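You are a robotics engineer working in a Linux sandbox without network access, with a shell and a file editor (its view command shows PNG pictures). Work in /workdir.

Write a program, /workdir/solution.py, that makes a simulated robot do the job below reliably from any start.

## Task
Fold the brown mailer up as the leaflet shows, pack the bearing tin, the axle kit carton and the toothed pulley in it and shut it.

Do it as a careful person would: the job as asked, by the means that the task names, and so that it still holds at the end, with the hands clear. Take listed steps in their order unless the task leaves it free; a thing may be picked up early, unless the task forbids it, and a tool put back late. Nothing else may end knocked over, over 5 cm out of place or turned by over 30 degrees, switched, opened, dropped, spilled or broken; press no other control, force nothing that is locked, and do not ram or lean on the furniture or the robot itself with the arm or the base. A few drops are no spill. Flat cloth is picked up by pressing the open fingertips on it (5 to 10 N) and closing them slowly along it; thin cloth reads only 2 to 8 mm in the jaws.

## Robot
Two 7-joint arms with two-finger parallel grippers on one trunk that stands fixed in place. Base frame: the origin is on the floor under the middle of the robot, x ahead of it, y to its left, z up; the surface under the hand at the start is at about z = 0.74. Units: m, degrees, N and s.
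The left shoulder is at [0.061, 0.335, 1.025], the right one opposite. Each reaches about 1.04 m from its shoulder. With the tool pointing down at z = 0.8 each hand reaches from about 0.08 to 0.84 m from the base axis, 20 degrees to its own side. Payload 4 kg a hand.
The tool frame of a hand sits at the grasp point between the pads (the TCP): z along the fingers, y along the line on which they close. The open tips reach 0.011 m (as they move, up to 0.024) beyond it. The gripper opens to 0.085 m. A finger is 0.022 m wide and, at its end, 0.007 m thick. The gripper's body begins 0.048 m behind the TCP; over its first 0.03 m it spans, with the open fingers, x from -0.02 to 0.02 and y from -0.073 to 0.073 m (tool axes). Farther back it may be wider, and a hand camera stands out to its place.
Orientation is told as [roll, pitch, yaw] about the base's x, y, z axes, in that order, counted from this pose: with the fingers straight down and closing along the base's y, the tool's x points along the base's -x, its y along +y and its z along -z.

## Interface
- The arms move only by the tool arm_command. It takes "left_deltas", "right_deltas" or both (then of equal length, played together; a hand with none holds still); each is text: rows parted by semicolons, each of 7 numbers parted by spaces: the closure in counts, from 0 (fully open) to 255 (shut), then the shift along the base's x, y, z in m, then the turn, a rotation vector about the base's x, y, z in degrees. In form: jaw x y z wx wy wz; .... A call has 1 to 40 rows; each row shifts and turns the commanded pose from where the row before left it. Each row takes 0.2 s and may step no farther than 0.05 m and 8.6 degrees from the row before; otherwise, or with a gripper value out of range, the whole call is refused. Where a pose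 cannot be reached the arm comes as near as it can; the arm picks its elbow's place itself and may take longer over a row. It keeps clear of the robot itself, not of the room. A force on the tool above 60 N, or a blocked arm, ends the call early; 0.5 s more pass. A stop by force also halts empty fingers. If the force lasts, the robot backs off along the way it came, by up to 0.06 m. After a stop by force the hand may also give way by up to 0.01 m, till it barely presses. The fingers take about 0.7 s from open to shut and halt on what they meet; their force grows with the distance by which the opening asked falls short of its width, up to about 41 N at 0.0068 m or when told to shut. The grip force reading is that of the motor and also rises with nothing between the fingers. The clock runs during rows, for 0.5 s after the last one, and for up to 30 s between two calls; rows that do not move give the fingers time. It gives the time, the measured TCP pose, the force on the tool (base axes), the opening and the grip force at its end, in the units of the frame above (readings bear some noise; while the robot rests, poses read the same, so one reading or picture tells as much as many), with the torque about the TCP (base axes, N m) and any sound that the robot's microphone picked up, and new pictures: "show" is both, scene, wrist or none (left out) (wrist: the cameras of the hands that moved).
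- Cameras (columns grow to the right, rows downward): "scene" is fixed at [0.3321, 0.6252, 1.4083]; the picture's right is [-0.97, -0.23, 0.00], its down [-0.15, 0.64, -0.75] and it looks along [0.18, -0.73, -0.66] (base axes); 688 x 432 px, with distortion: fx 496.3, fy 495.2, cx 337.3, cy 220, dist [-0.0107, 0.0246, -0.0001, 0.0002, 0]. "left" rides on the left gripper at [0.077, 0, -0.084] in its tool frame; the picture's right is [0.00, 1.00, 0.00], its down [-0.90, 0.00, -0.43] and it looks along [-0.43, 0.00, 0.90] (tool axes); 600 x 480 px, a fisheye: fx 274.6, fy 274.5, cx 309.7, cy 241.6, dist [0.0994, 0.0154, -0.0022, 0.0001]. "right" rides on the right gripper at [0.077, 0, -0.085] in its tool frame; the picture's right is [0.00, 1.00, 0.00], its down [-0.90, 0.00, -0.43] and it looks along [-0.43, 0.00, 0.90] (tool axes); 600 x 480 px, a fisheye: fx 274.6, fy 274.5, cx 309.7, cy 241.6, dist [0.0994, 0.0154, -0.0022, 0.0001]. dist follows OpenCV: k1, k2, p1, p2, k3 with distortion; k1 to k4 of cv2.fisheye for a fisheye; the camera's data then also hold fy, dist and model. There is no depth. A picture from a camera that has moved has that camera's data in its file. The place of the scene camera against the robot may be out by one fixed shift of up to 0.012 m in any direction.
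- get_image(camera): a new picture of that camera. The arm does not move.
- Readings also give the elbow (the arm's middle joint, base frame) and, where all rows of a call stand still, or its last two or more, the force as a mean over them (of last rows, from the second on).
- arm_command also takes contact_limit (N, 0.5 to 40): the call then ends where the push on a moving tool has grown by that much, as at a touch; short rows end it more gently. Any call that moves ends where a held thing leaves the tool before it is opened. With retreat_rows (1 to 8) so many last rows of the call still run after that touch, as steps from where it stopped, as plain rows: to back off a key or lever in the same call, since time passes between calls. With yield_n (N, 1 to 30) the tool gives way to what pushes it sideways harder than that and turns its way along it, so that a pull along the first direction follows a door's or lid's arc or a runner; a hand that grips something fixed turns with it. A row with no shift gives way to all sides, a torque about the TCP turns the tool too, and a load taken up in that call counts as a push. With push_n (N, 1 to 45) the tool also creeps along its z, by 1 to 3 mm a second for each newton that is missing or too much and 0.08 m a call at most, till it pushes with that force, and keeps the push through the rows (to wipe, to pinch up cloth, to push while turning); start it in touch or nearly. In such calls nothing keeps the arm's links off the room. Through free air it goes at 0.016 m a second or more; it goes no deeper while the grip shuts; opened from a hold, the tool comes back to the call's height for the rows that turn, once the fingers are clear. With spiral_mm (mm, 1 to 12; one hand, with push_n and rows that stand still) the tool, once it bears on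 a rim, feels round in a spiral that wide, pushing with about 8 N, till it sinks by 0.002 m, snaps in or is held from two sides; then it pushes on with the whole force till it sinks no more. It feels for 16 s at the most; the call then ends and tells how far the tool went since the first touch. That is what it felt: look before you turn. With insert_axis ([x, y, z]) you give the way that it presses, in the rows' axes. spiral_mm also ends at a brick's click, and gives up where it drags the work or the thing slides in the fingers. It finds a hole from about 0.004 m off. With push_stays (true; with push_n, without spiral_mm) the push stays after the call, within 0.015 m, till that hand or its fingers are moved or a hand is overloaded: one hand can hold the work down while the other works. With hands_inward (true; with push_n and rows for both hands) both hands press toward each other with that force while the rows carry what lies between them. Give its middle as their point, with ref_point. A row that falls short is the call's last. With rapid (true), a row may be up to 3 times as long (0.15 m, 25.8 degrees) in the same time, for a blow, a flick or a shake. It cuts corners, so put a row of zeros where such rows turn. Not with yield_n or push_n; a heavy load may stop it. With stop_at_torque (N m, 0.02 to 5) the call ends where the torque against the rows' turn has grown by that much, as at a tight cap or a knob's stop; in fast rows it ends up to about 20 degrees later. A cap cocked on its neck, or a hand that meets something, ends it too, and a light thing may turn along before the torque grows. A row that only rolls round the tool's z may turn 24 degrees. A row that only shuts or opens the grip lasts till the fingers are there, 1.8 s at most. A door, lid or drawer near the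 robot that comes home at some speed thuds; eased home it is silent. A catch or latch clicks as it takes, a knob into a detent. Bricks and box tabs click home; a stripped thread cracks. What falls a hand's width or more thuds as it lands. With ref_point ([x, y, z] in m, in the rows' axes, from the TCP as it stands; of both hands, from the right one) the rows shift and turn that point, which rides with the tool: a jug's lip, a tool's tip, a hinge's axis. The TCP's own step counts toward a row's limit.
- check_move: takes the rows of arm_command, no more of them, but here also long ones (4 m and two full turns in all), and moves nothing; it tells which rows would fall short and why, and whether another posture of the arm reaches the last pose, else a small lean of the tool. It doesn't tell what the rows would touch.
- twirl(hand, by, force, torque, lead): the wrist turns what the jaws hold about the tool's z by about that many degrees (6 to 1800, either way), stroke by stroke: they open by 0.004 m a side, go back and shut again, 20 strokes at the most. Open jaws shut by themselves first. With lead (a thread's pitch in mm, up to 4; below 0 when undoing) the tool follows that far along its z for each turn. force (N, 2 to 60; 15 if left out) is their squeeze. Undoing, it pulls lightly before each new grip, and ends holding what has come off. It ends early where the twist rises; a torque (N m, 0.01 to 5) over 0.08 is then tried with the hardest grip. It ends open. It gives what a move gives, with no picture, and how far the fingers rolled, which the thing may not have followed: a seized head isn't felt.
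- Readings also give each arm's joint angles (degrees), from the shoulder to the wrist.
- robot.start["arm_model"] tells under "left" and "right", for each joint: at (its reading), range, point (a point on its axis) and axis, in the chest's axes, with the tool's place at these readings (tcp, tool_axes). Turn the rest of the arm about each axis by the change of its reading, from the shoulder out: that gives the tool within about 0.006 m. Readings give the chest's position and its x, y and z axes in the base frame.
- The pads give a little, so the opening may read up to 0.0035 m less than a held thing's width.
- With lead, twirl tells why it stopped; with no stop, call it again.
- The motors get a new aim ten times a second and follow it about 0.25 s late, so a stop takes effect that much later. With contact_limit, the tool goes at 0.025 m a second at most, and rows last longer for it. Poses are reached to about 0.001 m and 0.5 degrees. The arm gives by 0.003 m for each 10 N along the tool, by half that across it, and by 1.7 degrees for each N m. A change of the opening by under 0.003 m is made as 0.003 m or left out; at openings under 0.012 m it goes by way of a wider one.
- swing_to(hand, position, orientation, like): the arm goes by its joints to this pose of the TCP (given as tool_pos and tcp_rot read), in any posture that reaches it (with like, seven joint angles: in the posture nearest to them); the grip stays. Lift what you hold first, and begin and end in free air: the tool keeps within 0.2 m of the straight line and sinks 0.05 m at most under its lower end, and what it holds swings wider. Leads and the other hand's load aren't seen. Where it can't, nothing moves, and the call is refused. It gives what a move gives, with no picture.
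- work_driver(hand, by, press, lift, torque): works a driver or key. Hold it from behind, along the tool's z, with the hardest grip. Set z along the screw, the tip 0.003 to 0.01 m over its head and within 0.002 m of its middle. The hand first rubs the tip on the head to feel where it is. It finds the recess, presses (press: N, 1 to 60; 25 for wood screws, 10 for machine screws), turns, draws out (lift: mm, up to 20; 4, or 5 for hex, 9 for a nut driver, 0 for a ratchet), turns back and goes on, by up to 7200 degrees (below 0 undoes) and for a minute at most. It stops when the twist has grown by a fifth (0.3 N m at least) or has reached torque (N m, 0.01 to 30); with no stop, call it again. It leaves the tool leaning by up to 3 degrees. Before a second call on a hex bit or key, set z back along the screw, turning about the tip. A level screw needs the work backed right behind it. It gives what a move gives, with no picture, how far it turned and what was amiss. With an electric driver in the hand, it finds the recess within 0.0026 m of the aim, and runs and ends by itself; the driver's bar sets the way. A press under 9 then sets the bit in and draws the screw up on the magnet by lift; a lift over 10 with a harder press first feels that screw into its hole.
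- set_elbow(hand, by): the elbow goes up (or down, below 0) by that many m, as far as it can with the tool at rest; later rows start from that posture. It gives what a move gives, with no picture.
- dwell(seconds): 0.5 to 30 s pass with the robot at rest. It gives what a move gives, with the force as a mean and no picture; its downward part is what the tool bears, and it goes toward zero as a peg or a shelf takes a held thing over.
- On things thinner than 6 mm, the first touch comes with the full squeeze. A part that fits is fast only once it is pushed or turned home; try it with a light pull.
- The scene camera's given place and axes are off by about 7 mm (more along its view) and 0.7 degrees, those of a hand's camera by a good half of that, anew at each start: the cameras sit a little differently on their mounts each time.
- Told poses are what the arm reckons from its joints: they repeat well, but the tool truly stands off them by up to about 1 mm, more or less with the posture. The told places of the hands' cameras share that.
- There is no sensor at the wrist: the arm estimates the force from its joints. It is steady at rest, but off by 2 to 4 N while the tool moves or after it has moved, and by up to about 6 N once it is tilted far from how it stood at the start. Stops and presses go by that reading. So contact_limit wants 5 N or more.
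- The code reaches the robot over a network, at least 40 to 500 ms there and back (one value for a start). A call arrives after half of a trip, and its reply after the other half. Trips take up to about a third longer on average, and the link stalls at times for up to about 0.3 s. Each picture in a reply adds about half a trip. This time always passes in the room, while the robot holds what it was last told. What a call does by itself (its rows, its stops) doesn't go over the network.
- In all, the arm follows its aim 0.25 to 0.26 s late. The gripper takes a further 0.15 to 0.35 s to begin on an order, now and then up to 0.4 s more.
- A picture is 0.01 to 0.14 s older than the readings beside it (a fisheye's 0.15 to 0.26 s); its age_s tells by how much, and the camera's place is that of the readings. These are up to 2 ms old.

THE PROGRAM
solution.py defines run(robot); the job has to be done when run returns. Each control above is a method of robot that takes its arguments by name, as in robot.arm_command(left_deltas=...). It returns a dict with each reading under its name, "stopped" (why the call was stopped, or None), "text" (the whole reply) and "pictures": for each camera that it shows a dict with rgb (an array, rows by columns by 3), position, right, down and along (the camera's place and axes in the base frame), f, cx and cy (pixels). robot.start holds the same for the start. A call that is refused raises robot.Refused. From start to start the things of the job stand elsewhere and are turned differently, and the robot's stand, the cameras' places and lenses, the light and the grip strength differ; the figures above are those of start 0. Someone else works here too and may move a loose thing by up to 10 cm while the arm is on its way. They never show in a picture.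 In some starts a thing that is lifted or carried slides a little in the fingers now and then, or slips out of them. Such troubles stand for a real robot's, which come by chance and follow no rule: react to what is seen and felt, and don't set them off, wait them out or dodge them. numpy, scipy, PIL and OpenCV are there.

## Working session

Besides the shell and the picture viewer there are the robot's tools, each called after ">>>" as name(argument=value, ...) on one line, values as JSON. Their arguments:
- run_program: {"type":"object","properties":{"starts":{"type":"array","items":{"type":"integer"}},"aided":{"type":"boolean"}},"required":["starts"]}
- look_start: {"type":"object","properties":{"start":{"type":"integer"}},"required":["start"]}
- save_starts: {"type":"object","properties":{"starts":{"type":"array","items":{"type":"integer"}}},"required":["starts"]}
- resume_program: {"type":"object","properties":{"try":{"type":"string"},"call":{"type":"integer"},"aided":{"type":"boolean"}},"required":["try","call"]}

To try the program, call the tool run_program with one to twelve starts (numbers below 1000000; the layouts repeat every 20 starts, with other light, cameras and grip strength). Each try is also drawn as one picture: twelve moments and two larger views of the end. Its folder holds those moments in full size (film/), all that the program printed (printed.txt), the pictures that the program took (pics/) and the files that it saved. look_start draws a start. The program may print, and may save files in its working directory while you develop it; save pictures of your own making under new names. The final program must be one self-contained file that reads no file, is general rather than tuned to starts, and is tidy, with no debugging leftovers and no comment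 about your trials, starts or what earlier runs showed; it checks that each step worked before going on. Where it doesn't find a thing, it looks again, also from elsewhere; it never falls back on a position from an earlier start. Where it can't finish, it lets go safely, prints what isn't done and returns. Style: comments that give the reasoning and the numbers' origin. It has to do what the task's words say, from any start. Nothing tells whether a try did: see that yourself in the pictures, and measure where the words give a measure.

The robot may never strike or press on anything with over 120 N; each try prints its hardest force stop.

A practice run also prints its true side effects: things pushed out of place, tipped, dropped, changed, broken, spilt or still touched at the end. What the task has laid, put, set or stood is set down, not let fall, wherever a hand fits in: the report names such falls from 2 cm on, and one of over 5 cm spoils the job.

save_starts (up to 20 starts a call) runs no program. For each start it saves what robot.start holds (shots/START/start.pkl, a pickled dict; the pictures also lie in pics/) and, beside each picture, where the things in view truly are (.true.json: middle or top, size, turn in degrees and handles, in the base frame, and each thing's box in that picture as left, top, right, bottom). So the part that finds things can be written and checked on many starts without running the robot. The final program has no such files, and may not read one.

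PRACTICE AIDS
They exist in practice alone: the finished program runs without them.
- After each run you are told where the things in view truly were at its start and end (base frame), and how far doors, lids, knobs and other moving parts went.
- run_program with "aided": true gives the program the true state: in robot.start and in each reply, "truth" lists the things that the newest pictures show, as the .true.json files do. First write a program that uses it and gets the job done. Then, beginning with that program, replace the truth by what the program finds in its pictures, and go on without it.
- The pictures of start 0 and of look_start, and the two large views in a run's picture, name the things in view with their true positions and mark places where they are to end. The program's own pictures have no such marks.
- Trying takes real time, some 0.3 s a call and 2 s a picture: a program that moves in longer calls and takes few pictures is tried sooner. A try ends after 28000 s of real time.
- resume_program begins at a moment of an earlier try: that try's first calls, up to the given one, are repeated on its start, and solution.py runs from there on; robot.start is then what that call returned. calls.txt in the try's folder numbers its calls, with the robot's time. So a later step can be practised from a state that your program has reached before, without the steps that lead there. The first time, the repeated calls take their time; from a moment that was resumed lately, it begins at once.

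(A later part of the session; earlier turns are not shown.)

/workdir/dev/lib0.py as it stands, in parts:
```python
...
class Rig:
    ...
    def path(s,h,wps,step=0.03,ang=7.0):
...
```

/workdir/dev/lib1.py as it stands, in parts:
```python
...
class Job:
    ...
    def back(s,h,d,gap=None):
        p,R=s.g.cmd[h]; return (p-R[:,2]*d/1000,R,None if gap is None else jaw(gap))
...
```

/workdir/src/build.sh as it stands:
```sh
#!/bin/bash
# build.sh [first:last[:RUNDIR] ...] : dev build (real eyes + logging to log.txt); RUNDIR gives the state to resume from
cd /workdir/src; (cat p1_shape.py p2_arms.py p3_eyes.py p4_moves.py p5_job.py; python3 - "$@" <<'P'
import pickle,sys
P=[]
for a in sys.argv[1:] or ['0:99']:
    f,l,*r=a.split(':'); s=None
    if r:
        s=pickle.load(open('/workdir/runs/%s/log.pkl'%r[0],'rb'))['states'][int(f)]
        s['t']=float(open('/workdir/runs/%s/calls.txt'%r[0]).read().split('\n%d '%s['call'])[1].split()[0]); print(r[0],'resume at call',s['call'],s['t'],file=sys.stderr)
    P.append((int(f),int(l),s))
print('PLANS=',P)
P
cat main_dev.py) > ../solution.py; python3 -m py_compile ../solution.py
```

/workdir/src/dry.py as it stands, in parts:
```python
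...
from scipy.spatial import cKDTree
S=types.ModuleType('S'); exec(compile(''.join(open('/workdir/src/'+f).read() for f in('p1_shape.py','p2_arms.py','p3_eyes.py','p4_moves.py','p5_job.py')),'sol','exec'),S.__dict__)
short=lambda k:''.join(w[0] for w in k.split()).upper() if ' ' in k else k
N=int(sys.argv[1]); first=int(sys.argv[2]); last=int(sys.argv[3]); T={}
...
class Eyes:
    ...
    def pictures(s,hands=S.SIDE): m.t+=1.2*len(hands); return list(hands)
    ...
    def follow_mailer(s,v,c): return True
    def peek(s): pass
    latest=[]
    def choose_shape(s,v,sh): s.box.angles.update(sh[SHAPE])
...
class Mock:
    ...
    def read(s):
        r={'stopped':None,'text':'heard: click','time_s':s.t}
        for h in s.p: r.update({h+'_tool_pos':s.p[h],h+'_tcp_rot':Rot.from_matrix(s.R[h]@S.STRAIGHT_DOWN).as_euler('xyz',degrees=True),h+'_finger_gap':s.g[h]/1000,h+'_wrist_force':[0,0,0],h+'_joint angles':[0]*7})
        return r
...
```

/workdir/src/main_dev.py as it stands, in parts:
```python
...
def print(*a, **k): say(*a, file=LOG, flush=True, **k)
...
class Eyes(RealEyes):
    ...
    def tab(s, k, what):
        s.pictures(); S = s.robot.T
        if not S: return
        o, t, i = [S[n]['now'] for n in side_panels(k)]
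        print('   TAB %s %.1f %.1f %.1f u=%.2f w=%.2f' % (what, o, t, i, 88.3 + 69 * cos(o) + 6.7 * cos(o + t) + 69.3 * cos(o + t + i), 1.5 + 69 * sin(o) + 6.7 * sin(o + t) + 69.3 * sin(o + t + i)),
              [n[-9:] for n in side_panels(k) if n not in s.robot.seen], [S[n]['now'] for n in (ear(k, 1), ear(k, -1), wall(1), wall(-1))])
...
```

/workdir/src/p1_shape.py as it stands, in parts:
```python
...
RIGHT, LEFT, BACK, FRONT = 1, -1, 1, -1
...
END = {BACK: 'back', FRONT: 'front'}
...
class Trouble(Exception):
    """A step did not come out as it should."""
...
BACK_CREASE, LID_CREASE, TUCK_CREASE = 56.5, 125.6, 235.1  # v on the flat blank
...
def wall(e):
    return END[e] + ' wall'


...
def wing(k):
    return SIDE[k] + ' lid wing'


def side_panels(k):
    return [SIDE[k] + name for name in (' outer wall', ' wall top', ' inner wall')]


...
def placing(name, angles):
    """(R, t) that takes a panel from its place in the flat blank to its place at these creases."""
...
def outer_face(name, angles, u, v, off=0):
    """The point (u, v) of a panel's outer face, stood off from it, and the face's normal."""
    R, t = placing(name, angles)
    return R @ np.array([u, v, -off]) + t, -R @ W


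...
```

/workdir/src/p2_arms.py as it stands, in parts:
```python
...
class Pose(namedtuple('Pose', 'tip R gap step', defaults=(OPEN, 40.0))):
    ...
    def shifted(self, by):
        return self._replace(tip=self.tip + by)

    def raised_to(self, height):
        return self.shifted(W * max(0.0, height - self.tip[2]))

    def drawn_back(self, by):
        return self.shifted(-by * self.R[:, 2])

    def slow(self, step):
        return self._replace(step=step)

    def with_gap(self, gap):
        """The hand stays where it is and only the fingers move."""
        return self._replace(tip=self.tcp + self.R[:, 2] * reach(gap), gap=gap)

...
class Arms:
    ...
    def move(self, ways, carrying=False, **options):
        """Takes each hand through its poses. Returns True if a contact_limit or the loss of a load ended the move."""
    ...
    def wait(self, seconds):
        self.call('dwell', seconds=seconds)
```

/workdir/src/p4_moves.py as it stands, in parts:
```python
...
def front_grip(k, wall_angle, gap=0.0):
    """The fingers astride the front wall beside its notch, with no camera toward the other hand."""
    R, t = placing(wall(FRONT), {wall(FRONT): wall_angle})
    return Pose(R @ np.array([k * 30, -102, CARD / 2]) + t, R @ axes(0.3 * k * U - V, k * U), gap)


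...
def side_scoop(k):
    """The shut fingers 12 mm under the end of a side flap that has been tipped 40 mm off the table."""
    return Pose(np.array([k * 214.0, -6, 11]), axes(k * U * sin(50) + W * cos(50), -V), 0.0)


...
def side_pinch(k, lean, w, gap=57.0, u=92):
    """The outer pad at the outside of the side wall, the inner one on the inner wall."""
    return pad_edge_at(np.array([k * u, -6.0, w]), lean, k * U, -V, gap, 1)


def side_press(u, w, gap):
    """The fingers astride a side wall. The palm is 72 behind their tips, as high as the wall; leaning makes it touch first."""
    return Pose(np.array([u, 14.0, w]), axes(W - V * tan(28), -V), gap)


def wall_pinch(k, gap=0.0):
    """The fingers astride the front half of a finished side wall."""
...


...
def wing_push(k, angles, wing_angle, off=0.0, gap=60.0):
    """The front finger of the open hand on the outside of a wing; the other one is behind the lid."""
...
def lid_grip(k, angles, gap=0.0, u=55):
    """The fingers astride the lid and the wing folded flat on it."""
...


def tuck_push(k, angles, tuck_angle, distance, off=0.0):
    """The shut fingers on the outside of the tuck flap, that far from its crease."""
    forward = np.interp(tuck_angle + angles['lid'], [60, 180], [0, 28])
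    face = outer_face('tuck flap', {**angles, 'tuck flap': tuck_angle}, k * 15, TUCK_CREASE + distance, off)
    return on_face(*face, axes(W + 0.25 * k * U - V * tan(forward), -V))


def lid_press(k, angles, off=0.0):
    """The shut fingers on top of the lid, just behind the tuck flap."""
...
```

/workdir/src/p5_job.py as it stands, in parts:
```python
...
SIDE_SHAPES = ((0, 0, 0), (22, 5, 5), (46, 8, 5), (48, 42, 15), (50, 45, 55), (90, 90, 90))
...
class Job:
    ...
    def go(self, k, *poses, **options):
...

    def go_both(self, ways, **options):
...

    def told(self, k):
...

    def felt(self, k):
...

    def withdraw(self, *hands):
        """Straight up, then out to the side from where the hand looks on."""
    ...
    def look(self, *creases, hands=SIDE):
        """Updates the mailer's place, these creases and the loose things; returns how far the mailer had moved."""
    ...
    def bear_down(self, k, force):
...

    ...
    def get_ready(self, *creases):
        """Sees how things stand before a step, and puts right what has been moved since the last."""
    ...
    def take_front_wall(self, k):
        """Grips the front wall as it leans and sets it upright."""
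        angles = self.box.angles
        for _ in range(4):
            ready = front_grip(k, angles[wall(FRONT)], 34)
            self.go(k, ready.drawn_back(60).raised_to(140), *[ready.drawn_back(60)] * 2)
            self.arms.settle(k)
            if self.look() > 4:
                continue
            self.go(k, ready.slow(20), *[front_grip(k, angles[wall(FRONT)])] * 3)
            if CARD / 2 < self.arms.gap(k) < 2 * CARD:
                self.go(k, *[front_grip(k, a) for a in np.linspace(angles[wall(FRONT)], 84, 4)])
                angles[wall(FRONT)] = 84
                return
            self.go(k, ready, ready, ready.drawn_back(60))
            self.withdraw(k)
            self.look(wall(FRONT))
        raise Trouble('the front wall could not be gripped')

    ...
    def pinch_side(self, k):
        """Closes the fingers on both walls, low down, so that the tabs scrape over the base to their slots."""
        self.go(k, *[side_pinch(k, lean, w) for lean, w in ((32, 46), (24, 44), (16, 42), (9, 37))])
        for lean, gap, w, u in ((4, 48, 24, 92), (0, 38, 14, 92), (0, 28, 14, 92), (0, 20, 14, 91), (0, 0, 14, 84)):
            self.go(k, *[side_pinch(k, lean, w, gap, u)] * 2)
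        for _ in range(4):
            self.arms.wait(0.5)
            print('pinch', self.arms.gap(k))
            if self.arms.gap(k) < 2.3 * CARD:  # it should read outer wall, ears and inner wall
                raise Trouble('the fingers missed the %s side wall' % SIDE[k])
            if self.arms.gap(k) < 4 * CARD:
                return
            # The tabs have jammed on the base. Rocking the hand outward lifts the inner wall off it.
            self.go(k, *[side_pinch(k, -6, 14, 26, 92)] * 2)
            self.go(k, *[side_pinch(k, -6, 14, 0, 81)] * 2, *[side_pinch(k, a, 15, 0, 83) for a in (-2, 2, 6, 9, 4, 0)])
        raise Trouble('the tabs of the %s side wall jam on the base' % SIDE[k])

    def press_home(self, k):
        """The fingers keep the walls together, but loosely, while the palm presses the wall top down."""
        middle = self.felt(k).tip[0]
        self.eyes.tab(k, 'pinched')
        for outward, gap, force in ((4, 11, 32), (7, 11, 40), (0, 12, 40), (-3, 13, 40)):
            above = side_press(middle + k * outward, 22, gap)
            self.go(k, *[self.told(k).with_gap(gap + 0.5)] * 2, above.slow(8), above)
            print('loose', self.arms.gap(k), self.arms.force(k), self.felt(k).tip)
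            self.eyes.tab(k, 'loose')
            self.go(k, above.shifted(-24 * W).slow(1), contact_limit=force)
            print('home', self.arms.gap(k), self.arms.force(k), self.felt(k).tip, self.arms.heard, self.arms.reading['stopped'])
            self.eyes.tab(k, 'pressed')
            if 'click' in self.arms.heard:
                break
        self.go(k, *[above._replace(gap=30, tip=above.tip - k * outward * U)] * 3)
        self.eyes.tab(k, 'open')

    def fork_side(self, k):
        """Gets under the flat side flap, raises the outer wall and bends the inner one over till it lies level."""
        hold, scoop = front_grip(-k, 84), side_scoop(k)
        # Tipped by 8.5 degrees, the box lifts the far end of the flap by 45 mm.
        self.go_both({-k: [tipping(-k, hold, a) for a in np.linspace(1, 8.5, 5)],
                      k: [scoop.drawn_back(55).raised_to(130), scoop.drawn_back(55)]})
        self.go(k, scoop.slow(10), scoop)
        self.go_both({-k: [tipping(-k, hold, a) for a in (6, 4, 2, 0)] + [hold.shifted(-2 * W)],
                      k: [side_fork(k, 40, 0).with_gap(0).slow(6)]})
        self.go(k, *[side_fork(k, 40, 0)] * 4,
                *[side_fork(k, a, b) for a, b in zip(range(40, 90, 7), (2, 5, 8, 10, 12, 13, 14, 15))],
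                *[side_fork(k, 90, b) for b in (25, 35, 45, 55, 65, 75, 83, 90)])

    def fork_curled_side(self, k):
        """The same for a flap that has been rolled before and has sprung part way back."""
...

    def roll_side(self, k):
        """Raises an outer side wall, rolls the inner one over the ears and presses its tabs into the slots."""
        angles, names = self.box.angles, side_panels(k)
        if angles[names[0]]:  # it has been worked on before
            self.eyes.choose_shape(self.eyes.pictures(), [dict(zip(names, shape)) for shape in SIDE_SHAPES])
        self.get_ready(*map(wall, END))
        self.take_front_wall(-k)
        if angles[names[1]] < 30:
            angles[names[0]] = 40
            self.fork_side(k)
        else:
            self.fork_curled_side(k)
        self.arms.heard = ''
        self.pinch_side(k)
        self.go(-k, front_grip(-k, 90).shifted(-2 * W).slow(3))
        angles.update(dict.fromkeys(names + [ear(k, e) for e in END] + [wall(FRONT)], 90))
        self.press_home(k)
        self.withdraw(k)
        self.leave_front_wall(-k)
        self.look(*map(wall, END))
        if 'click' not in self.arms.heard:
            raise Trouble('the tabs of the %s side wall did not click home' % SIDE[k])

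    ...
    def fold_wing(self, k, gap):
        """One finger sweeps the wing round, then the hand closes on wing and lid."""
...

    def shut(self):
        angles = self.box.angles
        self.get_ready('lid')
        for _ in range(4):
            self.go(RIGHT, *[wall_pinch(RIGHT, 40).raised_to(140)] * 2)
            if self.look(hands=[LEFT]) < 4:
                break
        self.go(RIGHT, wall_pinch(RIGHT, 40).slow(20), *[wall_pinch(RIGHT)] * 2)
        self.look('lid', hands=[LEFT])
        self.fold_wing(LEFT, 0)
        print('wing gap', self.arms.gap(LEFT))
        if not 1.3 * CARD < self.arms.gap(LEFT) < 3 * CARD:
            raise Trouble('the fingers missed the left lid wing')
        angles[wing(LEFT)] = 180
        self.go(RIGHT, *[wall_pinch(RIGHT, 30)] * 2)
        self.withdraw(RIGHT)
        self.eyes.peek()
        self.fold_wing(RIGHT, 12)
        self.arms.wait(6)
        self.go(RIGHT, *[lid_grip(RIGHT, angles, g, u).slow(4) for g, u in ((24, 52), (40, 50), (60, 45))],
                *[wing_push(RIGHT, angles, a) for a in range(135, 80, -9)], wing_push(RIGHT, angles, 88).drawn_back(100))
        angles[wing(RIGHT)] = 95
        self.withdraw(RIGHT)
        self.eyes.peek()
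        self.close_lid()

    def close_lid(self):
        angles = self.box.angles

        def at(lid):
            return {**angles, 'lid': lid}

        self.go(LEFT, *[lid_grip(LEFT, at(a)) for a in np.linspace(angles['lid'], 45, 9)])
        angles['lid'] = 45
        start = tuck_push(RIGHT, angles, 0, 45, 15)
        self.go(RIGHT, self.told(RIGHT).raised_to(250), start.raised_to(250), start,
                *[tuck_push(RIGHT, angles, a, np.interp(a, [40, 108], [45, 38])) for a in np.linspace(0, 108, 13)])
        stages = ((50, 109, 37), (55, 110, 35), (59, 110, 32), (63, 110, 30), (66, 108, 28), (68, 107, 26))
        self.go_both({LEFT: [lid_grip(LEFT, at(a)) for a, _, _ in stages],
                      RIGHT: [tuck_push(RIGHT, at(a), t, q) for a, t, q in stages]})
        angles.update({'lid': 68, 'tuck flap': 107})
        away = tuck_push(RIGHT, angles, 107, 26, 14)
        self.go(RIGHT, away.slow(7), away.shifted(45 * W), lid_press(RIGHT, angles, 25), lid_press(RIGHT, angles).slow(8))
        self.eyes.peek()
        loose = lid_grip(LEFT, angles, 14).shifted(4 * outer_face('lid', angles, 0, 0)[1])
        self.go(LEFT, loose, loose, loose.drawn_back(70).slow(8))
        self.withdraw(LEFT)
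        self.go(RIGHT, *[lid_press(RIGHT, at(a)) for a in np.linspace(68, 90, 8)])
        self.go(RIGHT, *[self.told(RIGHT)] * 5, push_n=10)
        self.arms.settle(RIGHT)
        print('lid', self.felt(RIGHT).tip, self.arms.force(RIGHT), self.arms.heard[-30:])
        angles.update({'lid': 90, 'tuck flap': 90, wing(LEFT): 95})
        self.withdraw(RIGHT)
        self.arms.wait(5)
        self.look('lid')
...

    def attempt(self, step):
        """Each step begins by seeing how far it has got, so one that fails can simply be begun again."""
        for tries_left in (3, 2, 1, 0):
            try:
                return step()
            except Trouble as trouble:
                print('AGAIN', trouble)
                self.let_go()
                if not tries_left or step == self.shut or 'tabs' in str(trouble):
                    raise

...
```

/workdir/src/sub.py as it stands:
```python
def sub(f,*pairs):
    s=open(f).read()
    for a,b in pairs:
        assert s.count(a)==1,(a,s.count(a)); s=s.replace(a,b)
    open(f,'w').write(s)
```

```bash
cd /workdir/src; cat > /tmp/e4.py <<'E'
import sys; sys.path.insert(0,'/workdir/src')
from sub import sub
f='/workdir/src/p5_job.py'
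s=open(f).read()
def between(a,b,new):
    global s
    i=s.index(a); j=s.index(b,i); s=s[:i]+new+s[j:]
between("    def press_home(self, k):","    def fork_side(self, k):",'''    def press_home(self, k):
        """The fingers keep the walls together, but loosely, while the palm presses the wall top down.

        A slot leaves its tab only a millimetre of play, so the inner finger also draws the inner
        wall against the ears; 6 mm of give in the arm make about 8 N.
        """
        middle = self.felt(k).tip[0]
        for outward, gap in ((6, 11), (9, 10.6), (2, 10.2)):
            above = side_press(middle + k * outward, 21, gap)
            self.go(k, *[self.told(k).with_gap(gap + 0.5)] * 2, above.slow(8), above)
            self.eyes.tab(k, 'loose')
            self.go(k, above.shifted(-26 * W).slow(1), contact_limit=40)
            print('home', self.arms.gap(k), self.arms.force(k), self.felt(k).tip, self.arms.heard)
            if 'click' in self.arms.heard:
                break
        self.go(k, side_press(middle, 21, gap).slow(5), *[side_press(middle, 21, 26)] * 2)
        self.eyes.tab(k, 'open')

''')
between("        if angles[names[0]]:  # it has been","        self.arms.heard = ''",'''        self.get_ready(*map(wall, END))
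        self.take_front_wall(-k)
        if angles[names[0]]:  # it has been worked on before
            self.eyes.choose_shape(self.eyes.pictures([k]), shapes)
        if angles[names[0]] > 80:
            self.go(k, side_pinch(k, 0, 140, 38, 104), side_pinch(k, 0, 30, 38, 104).slow(20))
        else:
            self.fork_curled_side(k) if angles[names[1]] > 30 else self.fork_side(k)
            self.go(k, *[side_pinch(k, lean, w) for lean, w in ((32, 46), (24, 44), (16, 42), (9, 37))], *[side_pinch(k, 4, 24, 48)] * 2)
''')
s=s.replace('''        angles, names = self.box.angles, side_panels(k)
        self.get_ready(''','''        angles, names = self.box.angles, side_panels(k)
        shapes = [dict(zip(names, shape)) for shape in SIDE_SHAPES]
        if angles[names[0]]:
            self.eyes.choose_shape(self.eyes.pictures(), shapes)
        self.get_ready(''')
s=s.replace('''        self.go(k, *[side_pinch(k, lean, w) for lean, w in ((32, 46), (24, 44), (16, 42), (9, 37))])
        for lean, gap, w, u in ((4, 48, 24, 92), (0, 38, 14, 92), (0, 28, 14, 92), (0, 20, 14, 91), (0, 0, 14, 84)):
            self.go(k, *[side_pinch(k, lean, w, gap, u)] * 2)
''','''        for gap, u in ((38, 92), (28, 92), (20, 91), (0, 84)):
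            self.go(k, *[side_pinch(k, 0, 14, gap, u)] * 2)
''')
s=s.replace('''        hold, scoop = front_grip(-k, 84), side_scoop(k)
''','''        hold, scoop = self.told(-k), side_scoop(k)
        self.box.angles[side_panels(k)[0]] = 40
''')
s=s.replace('''                self.go(k, *[front_grip(k, a) for a in np.linspace(angles[wall(FRONT)], 84, 4)])
                angles[wall(FRONT)] = 84
''','''                # A little short of upright it leaves the inner wall room to swing past.
                upright = 87 if angles[side_panels(RIGHT)[1]] > 80 else 85
                self.go(k, *[front_grip(k, a) for a in np.linspace(angles[wall(FRONT)], upright, 4)])
                angles[wall(FRONT)] = upright
''').replace("upright = 87","goal = 87").replace("FRONT)], upright, 4)","FRONT)], goal, 4)").replace("FRONT)] = upright","FRONT)] = goal")
s=s.replace(" or 'tabs' in str(trouble)","")
between("        self.go(RIGHT, *[wall_pinch(RIGHT, 30)] * 2)","    def attempt(self",'''        self.go(RIGHT, *[wall_pinch(RIGHT, 30)] * 2)
        self.look_at_lid()
        self.fold_wing(RIGHT, 12)
        self.arms.wait(6)
        self.go(RIGHT, *[lid_grip(RIGHT, angles, g, u).slow(4) for g, u in ((24, 52), (40, 50), (60, 45))],
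                *[wing_push(RIGHT, angles, a) for a in range(135, 80, -9)], wing_push(RIGHT, angles, 88).drawn_back(100))
        angles[wing(RIGHT)] = 95
        self.look_at_lid(wing(RIGHT))
        self.tuck_in()
        self.press_lid()

    def look_at_lid(self, *creases):
        """The box shifts a little whenever only its lid is held, so the free hand looks before each move."""
        self.withdraw(RIGHT)
        self.look('lid', *creases, hands=[RIGHT])

    def lid_turned(self, angle):
        """Where the left hand has to be to bring the lid that it holds to that angle."""
        (R0, t0), (R1, t1) = placing('lid', self.box.angles), placing('lid', {**self.box.angles, 'lid': angle})
        grip = self.told(LEFT)
        return grip._replace(tip=R1 @ R0.T @ (grip.tip - t0) + t1, R=R1 @ R0.T @ grip.R)

    def tuck_in(self):
        """The right hand bends the tuck flap under while the left one lowers it behind the front wall.

        At 115 degrees its end passes 9 mm inside the wall; bent further it would meet the wing.
        """
        angles = self.box.angles
        stages = ((50, 115, 45), (55, 115, 44), (59, 114, 40), (63, 112, 35), (66, 110, 30), (68, 108, 27))
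        for attempt in range(3):
            self.go(LEFT, *map(self.lid_turned, np.linspace(angles['lid'], 45, 9)))
            angles['lid'] = 45
            self.look_at_lid('tuck flap')
            more = 4 * attempt
            start = tuck_push(RIGHT, angles, angles['tuck flap'], 45, 15)
            self.go(RIGHT, self.told(RIGHT).raised_to(250), start.raised_to(250), start,
                    *[tuck_push(RIGHT, angles, a, 45) for a in np.linspace(angles['tuck flap'], 115 + more, 14)])
            self.go_both({LEFT: [self.lid_turned(lid) for lid, _, _ in stages],
                          RIGHT: [tuck_push(RIGHT, {**angles, 'lid': lid}, tuck + more, distance) for lid, tuck, distance in stages]})
            angles['lid'] = 68
            away = tuck_push(RIGHT, angles, 108, 27, 14)
            self.go(RIGHT, away.slow(7), away.shifted(70 * W))
            self.withdraw(RIGHT)
            # Inside it rests against the wall; outside it has sprung back.
            self.eyes.choose_shape(self.eyes.pictures([RIGHT]), [{'tuck flap': 104}, {'tuck flap': 55}])
            self.look_at_lid()
            if angles['tuck flap'] > 80:
                return
        raise Trouble('the tuck flap does not go in')

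    def press_lid(self):
        """The right hand takes the lid over from the left one and presses it home."""
        angles = self.box.angles
        for force in (10, 16, 22):
            above = lid_press(RIGHT, angles, 25)
            self.go(RIGHT, self.told(RIGHT).raised_to(170), above.raised_to(170), above, lid_press(RIGHT, angles).slow(8))
            if self.arms.told[LEFT].gap == 0:
                loose = self.told(LEFT).with_gap(14).shifted(4 * outer_face('lid', angles, 0, 0)[1])
                self.go(LEFT, loose, loose, loose.drawn_back(70).slow(8))
                self.withdraw(LEFT)
            self.go(RIGHT, *[lid_press(RIGHT, {**angles, 'lid': a}) for a in np.linspace(angles['lid'], 90, 8)])
            self.bear_down(RIGHT, force)
            # Card that is held for a while loses some of its spring.
            self.arms.wait(15)
            print('lid', self.felt(RIGHT).tip, self.arms.force(RIGHT), self.arms.heard[-30:])
            self.withdraw(RIGHT)
            self.arms.wait(5)
            angles.update({'lid': 90, 'tuck flap': 90, wing(LEFT): 100})
            self.look('lid')
            if angles['lid'] > 85:
                return
        raise Trouble('the lid does not stay shut')

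''')
open(f,'w').write(s)
sub('/workdir/src/p4_moves.py',
("""    face = outer_face('tuck flap', {**angles, 'tuck flap': tuck_angle}, k * 15, TUCK_CREASE + distance, off)
""","""    # Near the hand that holds the lid, so that the push does not twist the lid in its fingers.
    face = outer_face('tuck flap', {**angles, 'tuck flap': tuck_angle}, -k * 20, TUCK_CREASE + distance, off)
"""))
E
python3 /tmp/e4.py; sed -i "s/def peek(s): pass/def peek(s): pass\n    def tab(s,*a): pass/" dry.py; python3 dry.py 19 6 7 | cut -c1-200 | grep -v "^pinch\|^home";  python3 dry.py 19 11 11 | cut -c1-200
```

```text
== find the things
== roll the right side wall in
   fork_side<roll_side 20 r RIW=-2/foll@9
   pinch_side<roll_side 2 HANDS=23@0
   pinch_side<roll_side 2 HANDS=28@0
   pinch_side<roll_side 2 r RFE=-1/foll@0 r RBE=-1/link@0
   roll_side 2 l FW=-1/foll@0
   press_home<roll_side 7 r RWT=-1/link@5 r RIW=-1/link@5
   press_home<roll_side 26 r RIW=-1/link@0 r RWT=-2/link@4 r ROW=-1/palm@5 r RFE=-1/palm@8 r FW=-0/body@25
   press_home<roll_side 8 r RWT=-2/palm@0 r RIW=-1/link@0 r ROW=-1/palm@2 r RFE=-1/palm@2 r FW=2/body@0
   withdraw<roll_side 21 HANDS=26@0
== roll the left side wall in
   fork_side<roll_side 20 l LIW=-2/foll@9
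   pinch_side<roll_side 2 HANDS=23@0
   pinch_side<roll_side 2 HANDS=28@0
   pinch_side<roll_side 2 l LFE=-2/foll@0 l LBE=-1/link@0
   press_home<roll_side 7 l LWT=-1/link@5 l LIW=-1/link@5
   press_home<roll_side 26 l LIW=-1/link@0 l LWT=-2/link@1 l LOW=-1/palm@5 l LFE=-1/palm@8 l FW=-0/body@25
   press_home<roll_side 8 l LWT=-2/palm@0 l LIW=-2/palm@2 l LOW=-1/palm@2 l LFE=-1/palm@2 l FW=2/body@0
   withdraw<roll_side 21 HANDS=28@0
time 147.80000000000007
== find the things
== shut the lid
   fold_wing<shut 24 l LLW=-1/palm@22
   fold_wing<shut 8 l LLW=-1/palm@2
wing gap 5.2
   fold_wing<shut 24 r RLW=-1/palm@22
   fold_wing<shut 8 r RLW=-1/palm@2
   shut 15 r RLW=-1/palm@0
   tuck_in<shut 31 r TF=-2/foll@23
   tuck_in<shut 10 r TF=-1/box@3 l LOW=6/foll@9 l LWT=6/foll@9
   tuck_in<shut 4 r TF=-2/foll@0
   press_lid<shut 11 l LOW=4/foll@0 l LWT=4/foll@0
lid [ 10.   -38.    74.83] [0 0 0]  click click click click click
   withdraw<press_lid 20 r lid=-2/pad@0 r TF=-1/back@0
time 136.80000000000004
```

```bash
cd /workdir/src; ./build.sh
```

```text
(no output)
```

>>> run_program(starts=[40,41,42,43], aided=true)

```text
start 40: the program ran to its end; ended at 893 s after 340 calls; force stops 0; side effects: none; picture: runs/037_start40/film.png
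truly, at the start (base frame, m): brown mailer middle [0.5, -0.044, 0.741], turned -119.0 degrees; bearing tin middle [0.429, 0.243, 0.748], turned -124.0 degrees; brown mailer inside top [0.503, -0.046, 0.743], turned -119.0 degrees; axle kit carton middle [0.413, -0.395, 0.748], turned -99.0 degrees; toothed pulley middle [0.521, -0.379, 0.748], turned -81.0 degrees; brown mailer left front ear middle [0.476, 0.096, 0.741], turned to -0.0 degrees (shut 90.0, open 0.0); brown mailer front wall middle [0.421, 0.001, 0.741], turned to 0.0 degrees (shut 90.0, open 0.0); brown mailer left outer wall middle [0.56, 0.063, 0.741], turned to -0.0 degrees (shut 90.0, open 0.0); brown mailer left wall top middle [0.579, 0.096, 0.741], turned to 0.0 degrees (shut 90.0, open 0.0); brown mailer left inner wall middle [0.597, 0.129, 0.741], turned to 0.0 degrees (shut 90.0, open 0.0); brown mailer right front ear middle [0.367, -0.096, 0.741], turned to -0.0 degrees (shut 90.0, open 0.0); brown mailer left back ear middle [0.632, 0.008, 0.741], turned to 0.0 degrees (shut 90.0, open 0.0); brown mailer back wall middle [0.579, -0.089, 0.741], turned to -0.0 degrees (shut 90.0, open 0.0); brown mailer right outer wall middle [0.439, -0.151, 0.741], turned to -0.0 degrees (shut 90.0, open 0.0); brown mailer right wall top middle [0.42, -0.184, 0.741], turned to 0.0 degrees (shut 90.0, open 0.0); brown mailer right back ear middle [0.523, -0.184, 0.741], turned to 0.0 degrees (shut 90.0, open 0.0)
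truly, at the end (base frame, m): brown mailer left wall top middle [0.481, 0.081, 0.81], turned to 91.7 degrees (shut 90.0, open 0.0); brown mailer right wall top middle [0.49, -0.089, 0.811], turned to 83.3 degrees (shut 90.0, open 0.0); brown mailer left outer wall middle [0.481, 0.085, 0.776], turned to 89.6 degrees (shut 90.0, open 0.0); brown mailer left inner wall middle [0.482, 0.078, 0.776], turned to 87.7 degrees (shut 90.0, open 0.0); brown mailer right outer wall middle [0.49, -0.092, 0.776], turned to 89.6 degrees (shut 90.0, open 0.0); brown mailer left lid wing middle [0.484, 0.068, 0.783], turned to 103.2 degrees (shut 90.0, open 0.0); brown mailer right inner wall middle [0.49, -0.085, 0.777], turned to 96.1 degrees (shut 90.0, open 0.0); brown mailer right lid wing middle [0.491, -0.078, 0.783], turned to 94.4 degrees (shut 90.0, open 0.0); brown mailer lid middle [0.486, -0.004, 0.808], turned to 91.5 degrees (shut 90.0, open 0.0); brown mailer front wall middle [0.429, -0.006, 0.776], turned to 89.4 degrees (shut 90.0, open 0.0); brown mailer back wall middle [0.542, -0.001, 0.776], turned to 90.9 degrees (shut 90.0, open 0.0)
truly, parts that move: brown mailer left front ear turns from 90 (shut) to 0 (open) degrees: -0 at the start, -18.5 to 170 on the way, 89.5 at the end; brown mailer front wall turns from 90 (shut) to 0 (open) degrees: 0 at the start, 0 to 144.7 on the way, 89.4 at the end; brown mailer left outer wall turns from 90 (shut) to 0 (open) degrees: -0 at the start, -1.5 to 90.4 on the way, 89.6 at the end; brown mailer left wall top turns from 90 (shut) to 0 (open) degrees: 0 at the start, -0.4 to 99 on the way, 91.7 at the end; brown mailer left inner wall turns from 90 (shut) to 0 (open) degrees: 0 at the start, 0 to 109 on the way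, 87.7 at the end; brown mailer right front ear turns from 90 (shut) to 0 (open) degrees: -0 at the start, -25.7 to 163.5 on the way, 89.5 at the end; brown mailer left back ear turns from 90 (shut) to 0 (open) degrees: 0 at the start, -20.4 to 163.3 on the way, 89.5 at the end; brown mailer back wall turns from 90 (shut) to 0 (open) degrees: -0 at the start, -0.1 to 145.1 on the way, 90.9 at the end
DONE

start 41: the program ran to its end; ended at 824 s after 330 calls; force stops 0; side effects: none; picture: runs/037_start41/film.png
truly, at the start (base frame, m): brown mailer middle [0.428, 0.007, 0.741], turned -82.0 degrees; bearing tin middle [0.405, 0.327, 0.748], turned -68.0 degrees; brown mailer inside top [0.432, 0.007, 0.743], turned -82.0 degrees; axle kit carton middle [0.383, -0.326, 0.748], turned -92.0 degrees; toothed pulley middle [0.452, -0.285, 0.748], turned -103.0 degrees; brown mailer left back ear middle [0.502, 0.128, 0.741], turned to 0.0 degrees (shut 90.0, open 0.0); brown mailer left lid wing middle [0.593, 0.132, 0.741], turned to 0.0 degrees (shut 90.0, open 0.0); brown mailer left outer wall middle [0.411, 0.128, 0.741], turned to -0.0 degrees (shut 90.0, open 0.0); brown mailer left wall top middle [0.406, 0.166, 0.741], turned to 0.0 degrees (shut 90.0, open 0.0); brown mailer back wall middle [0.518, 0.019, 0.741], turned to -0.0 degrees (shut 90.0, open 0.0); brown mailer right inner wall middle [0.454, -0.19, 0.741], turned to 0.0 degrees (shut 90.0, open 0.0); brown mailer left inner wall middle [0.401, 0.203, 0.741], turned to 0.0 degrees (shut 90.0, open 0.0); brown mailer lid middle [0.606, 0.031, 0.741], turned to -0.0 degrees (shut 90.0, open 0.0); brown mailer right wall top middle [0.449, -0.153, 0.741], turned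 to 0.0 degrees (shut 90.0, open 0.0); brown mailer right outer wall middle [0.444, -0.115, 0.741], turned to -0.0 degrees (shut 90.0, open 0.0); brown mailer right back ear middle [0.531, -0.091, 0.741], turned to 0.0 degrees (shut 90.0, open 0.0)
truly, at the end (base frame, m): brown mailer middle [0.464, 0.126, 0.741], turned -75.0 degrees; bearing tin middle [0.481, 0.161, 0.751], turned -136.0 degrees; toothed pulley middle [0.433, 0.14, 0.751], turned 1.0 degrees; brown mailer left lid wing middle [0.454, 0.196, 0.846], turned to 103.5 degrees (shut 90.0, open 0.0); brown mailer left wall top middle [0.443, 0.208, 0.811], turned to 88.8 degrees (shut 90.0, open 0.0); brown mailer lid middle [0.492, 0.133, 0.858], turned to 28.7 degrees (shut 90.0, open 0.0); brown mailer tuck flap middle [0.436, 0.119, 0.908], turned to 57.6 degrees (shut 90.0, open 0.0); brown mailer left inner wall middle [0.444, 0.205, 0.777], turned to 90.6 degrees (shut 90.0, open 0.0); brown mailer left outer wall middle [0.442, 0.212, 0.776], turned to 89.6 degrees (shut 90.0, open 0.0); brown mailer back wall middle [0.519, 0.14, 0.776], turned to 90.6 degrees (shut 90.0, open 0.0); brown mailer right lid wing middle [0.49, 0.055, 0.846], turned to 93.9 degrees (shut 90.0, open 0.0); brown mailer front wall middle [0.409, 0.112, 0.776], turned to 89.4 degrees (shut 90.0, open 0.0); brown mailer right wall top middle [0.486, 0.043, 0.811], turned to 83.5 degrees (shut 90.0, open 0.0); brown mailer right outer wall middle [0.487, 0.04, 0.776], turned to 89.6 degrees (shut 90.0, open 0.0)
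truly, parts that move: brown mailer left back ear turns from 90 (shut) to 0 (open) degrees: 0 at the start, -19.9 to 163.7 on the way, 89.5 at the end; brown mailer left lid wing turns from 90 (shut) to 0 (open) degrees: 0 at the start, 0 to 172 on the way, 103.5 at the end; brown mailer left outer wall turns from 90 (shut) to 0 (open) degrees: -0 at the start, -3.5 to 90.4 on the way, 89.6 at the end; brown mailer left wall top turns from 90 (shut) to 0 (open) degrees: 0 at the start, -0.3 to 98.9 on the way, 88.8 at the end; brown mailer back wall turns from 90 (shut) to 0 (open) degrees: -0 at the start, -0.1 to 144.9 on the way, 90.6 at the end; brown mailer right inner wall turns from 90 (shut) to 0 (open) degrees: 0 at the start, 0 to 111.2 on the way, 95.9 at the end; brown mailer left inner wall turns from 90 (shut) to 0 (open) degrees: 0 at the start, 0 to 109.3 on the way, 90.6 at the end; brown mailer lid turns from 90 (shut) to 0 (open) degrees: -0 at the start, -0.7 to 59.6 on the way, 28.7 at the end
TROUBLE in shut the lid the mailer does not look as it should

start 42: the program ran to its end; ended at 839 s after 346 calls; force stops 0; side effects: none; picture: runs/037_start42/film.png
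truly, at the start (base frame, m): brown mailer middle [0.481, 0.004, 0.741], turned -150.0 degrees; bearing tin middle [0.411, 0.342, 0.748], turned -89.0 degrees; brown mailer inside top [0.483, 0.0, 0.743], turned -150.0 degrees; axle kit carton middle [0.368, -0.309, 0.748], turned 84.0 degrees; toothed pulley middle [0.45, -0.322, 0.748], turned -100.0 degrees; brown mailer left front ear middle [0.533, 0.136, 0.741], turned to -0.0 degrees (shut 90.0, open 0.0); brown mailer front wall middle [0.436, 0.083, 0.741], turned to 0.0 degrees (shut 90.0, open 0.0); brown mailer left outer wall middle [0.588, 0.065, 0.741], turned to -0.0 degrees (shut 90.0, open 0.0); brown mailer left wall top middle [0.621, 0.084, 0.741], turned to 0.0 degrees (shut 90.0, open 0.0); brown mailer left inner wall middle [0.653, 0.102, 0.741], turned to 0.0 degrees (shut 90.0, open 0.0); brown mailer right lid wing middle [0.482, -0.204, 0.741], turned to 0.0 degrees (shut 90.0, open 0.0); brown mailer left back ear middle [0.622, -0.019, 0.741], turned to 0.0 degrees (shut 90.0, open 0.0); brown mailer right front ear middle [0.341, 0.027, 0.741], turned to -0.0 degrees (shut 90.0, open 0.0); brown mailer lid middle [0.571, -0.153, 0.741], turned to -0.0 degrees (shut 90.0, open 0.0); brown mailer right back ear middle [0.43, -0.129, 0.741], turned to 0.0 degrees (shut 90.0, open 0.0); brown mailer tuck flap middle [0.614, -0.227, 0.741], turned to -0.0 degrees (shut 90.0, open 0.0)
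truly, at the end (base frame, m): brown mailer left wall top middle [0.477, 0.094, 0.81], turned to 92.0 degrees (shut 90.0, open 0.0); brown mailer right wall top middle [0.481, -0.076, 0.811], turned to 83.1 degrees (shut 90.0, open 0.0); brown mailer left outer wall middle [0.477, 0.098, 0.776], turned to 89.6 degrees (shut 90.0, open 0.0); brown mailer left inner wall middle [0.477, 0.09, 0.776], turned to 87.4 degrees (shut 90.0, open 0.0); brown mailer right outer wall middle [0.481, -0.079, 0.776], turned to 89.6 degrees (shut 90.0, open 0.0); brown mailer left lid wing middle [0.479, 0.08, 0.783], turned to 103.2 degrees (shut 90.0, open 0.0); brown mailer right inner wall middle [0.481, -0.072, 0.777], turned to 96.3 degrees (shut 90.0, open 0.0); brown mailer right lid wing middle [0.482, -0.067, 0.783], turned to 92.8 degrees (shut 90.0, open 0.0); brown mailer lid middle [0.48, 0.009, 0.808], turned to 91.5 degrees (shut 90.0, open 0.0); brown mailer tuck flap middle [0.425, 0.008, 0.775], turned to 88.1 degrees (shut 90.0, open 0.0); brown mailer front wall middle [0.422, 0.008, 0.776], turned to 89.4 degrees (shut 90.0, open 0.0); brown mailer back wall middle [0.535, 0.01, 0.776], turned to 90.9 degrees (shut 90.0, open 0.0); mailer leaflet middle [0.853, 0.082, 0.873], turned -92.0 degrees
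truly, parts that move: brown mailer left front ear turns from 90 (shut) to 0 (open) degrees: -0 at the start, -18.8 to 168.2 on the way, 89.5 at the end; brown mailer front wall turns from 90 (shut) to 0 (open) degrees: 0 at the start, 0 to 144.8 on the way, 89.4 at the end; brown mailer left outer wall turns from 90 (shut) to 0 (open) degrees: -0 at the start, -1.7 to 90.4 on the way, 89.6 at the end; brown mailer left wall top turns from 90 (shut) to 0 (open) degrees: 0 at the start, -0.4 to 99 on the way, 92 at the end; brown mailer left inner wall turns from 90 (shut) to 0 (open) degrees: 0 at the start, 0 to 109.8 on the way, 87.4 at the end; brown mailer right lid wing turns from 90 (shut) to 0 (open) degrees: 0 at the start, 0 to 158.8 on the way, 92.8 at the end; brown mailer left back ear turns from 90 (shut) to 0 (open) degrees: 0 at the start, -19.5 to 164.3 on the way, 89.5 at the end; brown mailer right front ear turns from 90 (shut) to 0 (open) degrees: -0 at the start, -25.7 to 165.4 on the way, 89.5 at the end
DONE

start 43: the program ran to its end; ended at 898 s after 356 calls; force stops 0; side effects: none; picture: runs/037_start43/film.png
truly, at the start (base frame, m): brown mailer middle [0.493, 0.084, 0.741], turned -62.0 degrees; bearing tin middle [0.465, 0.377, 0.748], turned -74.0 degrees; brown mailer inside top [0.496, 0.086, 0.743], turned -62.0 degrees; axle kit carton middle [0.469, -0.22, 0.748], turned -49.0 degrees; toothed pulley middle [0.568, -0.251, 0.748], turned -108.0 degrees; brown mailer left lid wing middle [0.602, 0.261, 0.741], turned to 0.0 degrees (shut 90.0, open 0.0); brown mailer left back ear middle [0.519, 0.224, 0.741], turned to 0.0 degrees (shut 90.0, open 0.0); brown mailer left inner wall middle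 [0.398, 0.259, 0.741], turned to 0.0 degrees (shut 90.0, open 0.0); brown mailer left wall top middle [0.416, 0.226, 0.741], turned to 0.0 degrees (shut 90.0, open 0.0); brown mailer left outer wall middle [0.434, 0.193, 0.741], turned to -0.0 degrees (shut 90.0, open 0.0); brown mailer right inner wall middle [0.587, -0.09, 0.741], turned to 0.0 degrees (shut 90.0, open 0.0); brown mailer lid middle [0.652, 0.17, 0.741], turned to -0.0 degrees (shut 90.0, open 0.0); brown mailer right front ear middle [0.467, -0.055, 0.741], turned to -0.0 degrees (shut 90.0, open 0.0); brown mailer right wall top middle [0.57, -0.057, 0.741], turned to 0.0 degrees (shut 90.0, open 0.0); brown mailer back wall middle [0.573, 0.128, 0.741], turned to -0.0 degrees (shut 90.0, open 0.0); brown mailer right outer wall middle [0.551, -0.024, 0.741], turned to -0.0 degrees (shut 90.0, open 0.0)
truly, at the end (base frame, m): brown mailer left wall top middle [0.477, 0.092, 0.81], turned to 92.3 degrees (shut 90.0, open 0.0); brown mailer right wall top middle [0.511, -0.075, 0.811], turned to 84.2 degrees (shut 90.0, open 0.0); brown mailer left outer wall middle [0.477, 0.096, 0.776], turned to 89.6 degrees (shut 90.0, open 0.0); brown mailer right outer wall middle [0.511, -0.078, 0.776], turned to 89.6 degrees (shut 90.0, open 0.0); brown mailer left inner wall middle [0.478, 0.089, 0.776], turned to 87.1 degrees (shut 90.0, open 0.0); brown mailer right inner wall middle [0.51, -0.071, 0.777], turned to 95.1 degrees (shut 90.0, open 0.0); brown mailer left lid wing middle [0.482, 0.079, 0.783], turned to 103.2 degrees (shut 90.0, open 0.0); brown mailer right lid wing middle [0.51, -0.065, 0.783], turned to 93.4 degrees (shut 90.0, open 0.0); brown mailer lid middle [0.495, 0.009, 0.808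], turned to 91.5 degrees (shut 90.0, open 0.0); brown mailer tuck flap middle [0.441, -0.002, 0.775], turned to 88.1 degrees (shut 90.0, open 0.0); brown mailer front wall middle [0.438, -0.002, 0.776], turned to 89.4 degrees (shut 90.0, open 0.0); brown mailer back wall middle [0.549, 0.02, 0.776], turned to 90.9 degrees (shut 90.0, open 0.0); mailer leaflet middle [0.937, -0.029, 0.873], turned -84.0 degrees
truly, parts that move: brown mailer left lid wing turns from 90 (shut) to 0 (open) degrees: 0 at the start, 0 to 172 on the way, 103.2 at the end; brown mailer left back ear turns from 90 (shut) to 0 (open) degrees: 0 at the start, -18.3 to 164.8 on the way, 89.7 at the end; brown mailer left inner wall turns from 90 (shut) to 0 (open) degrees: 0 at the start, 0 to 109.3 on the way, 87.1 at the end; brown mailer left wall top turns from 90 (shut) to 0 (open) degrees: 0 at the start, -0.4 to 98.9 on the way, 92.3 at the end; brown mailer left outer wall turns from 90 (shut) to 0 (open) degrees: -0 at the start, -1.8 to 90.4 on the way, 89.6 at the end; brown mailer right inner wall turns from 90 (shut) to 0 (open) degrees: 0 at the start, 0 to 111.4 on the way, 95.1 at the end; brown mailer lid turns from 90 (shut) to 0 (open) degrees: -0 at the start, -0.7 to 91.5 on the way, 91.5 at the end; brown mailer right front ear turns from 90 (shut) to 0 (open) degrees: -0 at the start, -25.4 to 166.2 on the way, 89.5 at the end
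DONE
```

```bash
cd /workdir; cp solution.py src/good_037.py; for s in 40 42 43; do echo "#### $s"; grep -E "AGAIN|STOP|home|TAB open|lies at|wing gap|^lid|NOT FOUND|LOST" runs/037_start$s/log.txt | grep -v "STOP withdraw" | cut -c1-150; sed -n '/== 11/,$p' runs/037_start$s/log.txt | grep "^#" | cut -c1-130; done; echo "#### 41"; sed -n '/== 10/,$p' runs/037_start41/log.txt | cut -c1-170; grep -E "AGAIN|STOP" runs/037_start41/log.txt | cut -c1-150
```

```text
#### 40
home 11.2 [-8.3  2.  34.2] [86.3 13.3 12.1]  click, click
   TAB open 89.6 85.3 94.1 u=80.90 w=1.80 [] [89.5, 89.5, 88.1, 89.9]
home 11.2 [-6.4  1.  35.1] [-87.4  14.5  12.2]  click, click
   TAB open 89.6 92.6 86.8 u=80.88 w=0.95 [] [89.9, 89.8, 89.4, 90.1]
bearing tin lies at -24.5 30.9
axle kit carton lies at 35.6 -4.4
axle kit carton lies at 35.4 -4.7
axle kit carton lies at 35.5 -5.2
toothed pulley lies at -24.2 -21.1
wing gap 6.5
lid [  8.6 -38.6  68. ] [-0.7 -1.   9.5]  click, click
#298 get_ready<shut 0% (480 -10 -88) err -1.0 -1.7 0.2 
#300 shut 0% (480 -10 -88) err -1.4 -1.6 0.1 
#302 shut 0% (480 -10 -88) err -1.3 -1.0 0.0 
#307 look_at_lid<shut 0% (481 -9 -87) err -1.1 -1.0 -0.3 LLW=180/172
#313 look_at_lid<shut 0% (484 -10 -85) err -0.6 -0.5 -0.4 RLW=95/95
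#316 look_at_lid<tuck_in 0% (485 -11 -85) err -1.3 -0.7 -0.5 BW=91/91 lid=44/44
#322 look_at_lid<tuck_in 0% (485 -11 -86) err -1.4 -0.9 -0.2 lid=69/68 TF=57/57
#324 look_at_lid<tuck_in 1% (484 -11 -86) err -1.0 -0.8 -0.2 lid=45/45
#330 look_at_lid<tuck_in 0% (485 -11 -86) err -1.3 -0.8 0.4 lid=69/68 TF=104/104
#340 press_lid<shut 0% (485 -5 -87) err -1.4 -0.5 0.1 lid=90 TF=90 LLW=100/103
#### 42
home 11.299999999999999 [-4.5 -3.7 37.1] [84.9 13.9 12.4]  click, click
   TAB open 89.6 85.2 94.1 u=80.78 w=1.82 [] [89.7, 90.0, 88.1, 90.5]
home 11.299999999999999 [-5.   2.5 35.1] [-85.7  14.2  12.5]  click, click
   TAB open 89.6 92.8 86.6 u=80.88 w=0.93 [] [90.0, 90.0, 89.4, 89.9]
bearing tin lies at -26.4 27.5
axle kit carton lies at 36.7 -3.8
#265 lies_inside<pack axle NOT FOUND true (473 -36 177)
axle kit carton lies at 36.2 16.9
#275 lies_inside<pack axle NOT FOUND true (473 -36 177)
axle kit carton lies at 36.5 16.8
toothed pulley lies at -16.4 -18.0
wing gap 6.6
lid [  8.6 -39.2  68.1] [-0.4 -3.9  8.1]  click, click
#305 get_ready<shut 0% (476 -0 -89) err -1.3 -1.3 -0.3 
#307 shut 0% (476 -0 -89) err -1.4 -1.2 -0.4 
#309 shut 0% (475 -1 -89) err -0.7 -0.6 -0.2 
#314 look_at_lid<shut 0% (475 3 -89) err -0.5 -0.1 0.2 LLW=180/172
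#320 look_at_lid<shut 0% (478 2 -87) err -0.5 0.0 -0.5 RLW=95/93
#322 look_at_lid<tuck_in 0% (478 2 -87) err -0.9 0.2 0.6 BW=91/91 lid=44/44
#328 look_at_lid<tuck_in 0% (478 1 -88) err -1.4 0.2 0.3 lid=68/67 TF=56/56
#330 look_at_lid<tuck_in 0% (478 2 -87) err -1.1 -0.4 -0.5 lid=45/45
#336 look_at_lid<tuck_in 0% (478 2 -87) err -0.9 -0.5 -0.1 lid=69/68 TF=104/105
#346 press_lid<shut 0% (478 8 -89) err -0.6 -0.6 0.3 lid=90/92 TF=90 LLW=100/103
#### 43
home 11.299999999999999 [-6.5  1.1 38. ] [85.  12.3 12.3]  click, click
   TAB open 89.6 86.3 93.0 u=80.77 w=1.69 [] [89.7, 89.8, 88.0, 89.7]
home 11.6 [-8.5  0.9 35.4] [-88.8  13.8  12.1]  click, click
   TAB open 89.6 92.7 86.7 u=80.88 w=0.94 [] [90.0, 90.0, 89.5, 90.2]
bearing tin lies at -21.5 28.5
axle kit carton lies at 34.6 -8.2
#265 lies_inside<pack axle NOT FOUND true (474 -37 -1)
axle kit carton lies at 33.5 -11.1
#275 lies_inside<pack axle NOT FOUND true (474 -37 -1)
axle kit carton lies at 33.2 -9.4
toothed pulley lies at -16.7 -19.7
wing gap 6.7
lid [  9.6 -38.6  67.9] [ 1.1 -1.4  9.1]  click, click
#305 get_ready<shut 0% (479 -1 -87) err -1.5 -1.2 0.1 
#307 shut 0% (479 -0 -87) err -2.4 -0.3 -0.4 
#309 shut 1% (479 1 -87) err -2.4 -0.4 -0.3 
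#314 look_at_lid<shut 0% (480 1 -86) err -1.1 -1.3 -0.4 LLW=180/172
#320 look_at_lid<shut 0% (483 -1 -85) err -0.4 -1.0 -0.1 RLW=95/94
#322 look_at_lid<tuck_in 0% (482 -1 -84) err -0.7 -1.9 0.5 BW=91/91 lid=44/43
#328 look_at_lid<tuck_in 0% (488 1 -80) err -0.8 -0.9 0.5 lid=69/68 TF=55/56
#331 look_at_lid<tuck_in 0% (488 1 -81) err -1.1 -0.9 0.3 lid=46/44
#337 look_at_lid<tuck_in 0% (492 4 -77) err -1.7 -1.4 0.0 TILT1 lid=68/67 TF=59/60
#340 look_at_lid<tuck_in 0% (492 3 -77) err -1.8 -1.6 0.6 TILT1 lid=44/44
#346 look_at_lid<tuck_in 0% (492 4 -76) err -1.5 -1.4 0.9 TILT1 lid=67/67 TF=104/105
#356 press_lid<shut 0% (492 8 -78) err -1.5 -1.1 0.6 lid=90 TF=90 LLW=100/103
#### 41
== 10 pack the toothed pulley t=664 call=272
#274 get_ready<pack 0% (475 -2 -92) err 0.5 -0.5 0.3 
#276 still_there<pick toot (482 -360 -84) true (481 -360 -103)
#281 put_in<pack 0% (475 -2 -92) err 0.3 -0.8 0.1 
#286 pack 0% (476 -1 -92) err 0.1 -0.2 -0.1 
#289 lies_inside<pack toot (458 15 59) true (458 19 -17)
toothed pulley lies at -16.0 -18.7
== 11 shut the lid t=697 call=289
#291 get_ready<shut 0% (476 -1 -92) err 0.1 -0.3 -0.0 
#293 shut 0% (476 -2 -92) err 0.1 -0.5 -0.2 
#295 shut 0% (476 -2 -92) err 0.1 -0.8 -0.1 
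wing gap 6.7
#300 look_at_lid<shut 0% (477 3 -92) err 0.5 0.3 -0.7 LLW=180/172
#306 look_at_lid<shut 0% (481 1 -89) err 0.2 1.0 -0.2 RLW=95/94
#309 look_at_lid<tuck_in 0% (482 1 -90) err 0.7 1.0 0.2 BW=91/91 lid=44/44
#315 look_at_lid<tuck_in 0% (481 2 -89) err -1.0 1.1 -0.2 TILT2 FW=83/84 lid=57/59 TF=96/97 LWT=90/89
lid [  2.9 -35.   51. ] [-1.4 -0.7  1.4]  click, click
#325 press_lid<shut LOST 17% (481 2 -89) err 17.0 -123.9 -14.2 FW=83/89 lid=90/29 TF=90/58 LIW=90/91 LLW=100/104
AGAIN the mailer does not look as it should
TROUBLE the mailer does not look as it should [[-51.2, 51.4, -60.3, 109.5, -3.4, 40.7, 94.9], [-50.3, 53.4, -62.3, 107.2, 0.7, 42.6, 91.3]] 
  #70 STOP withdraw<take_ear stopped in row 3 (left hand): the held thing left the tool; the comman
  #100 STOP withdraw<take_ear stopped in row 3 (left hand): the held thing left the tool; the comman
  #108 STOP withdraw<raise_wall stopped in row 3 (left hand): the held thing left the tool; the comman
  #144 STOP withdraw<fold_ears stopped in row 3 (left hand): the held thing left the tool; the comman
AGAIN the mailer does not look as it should
```

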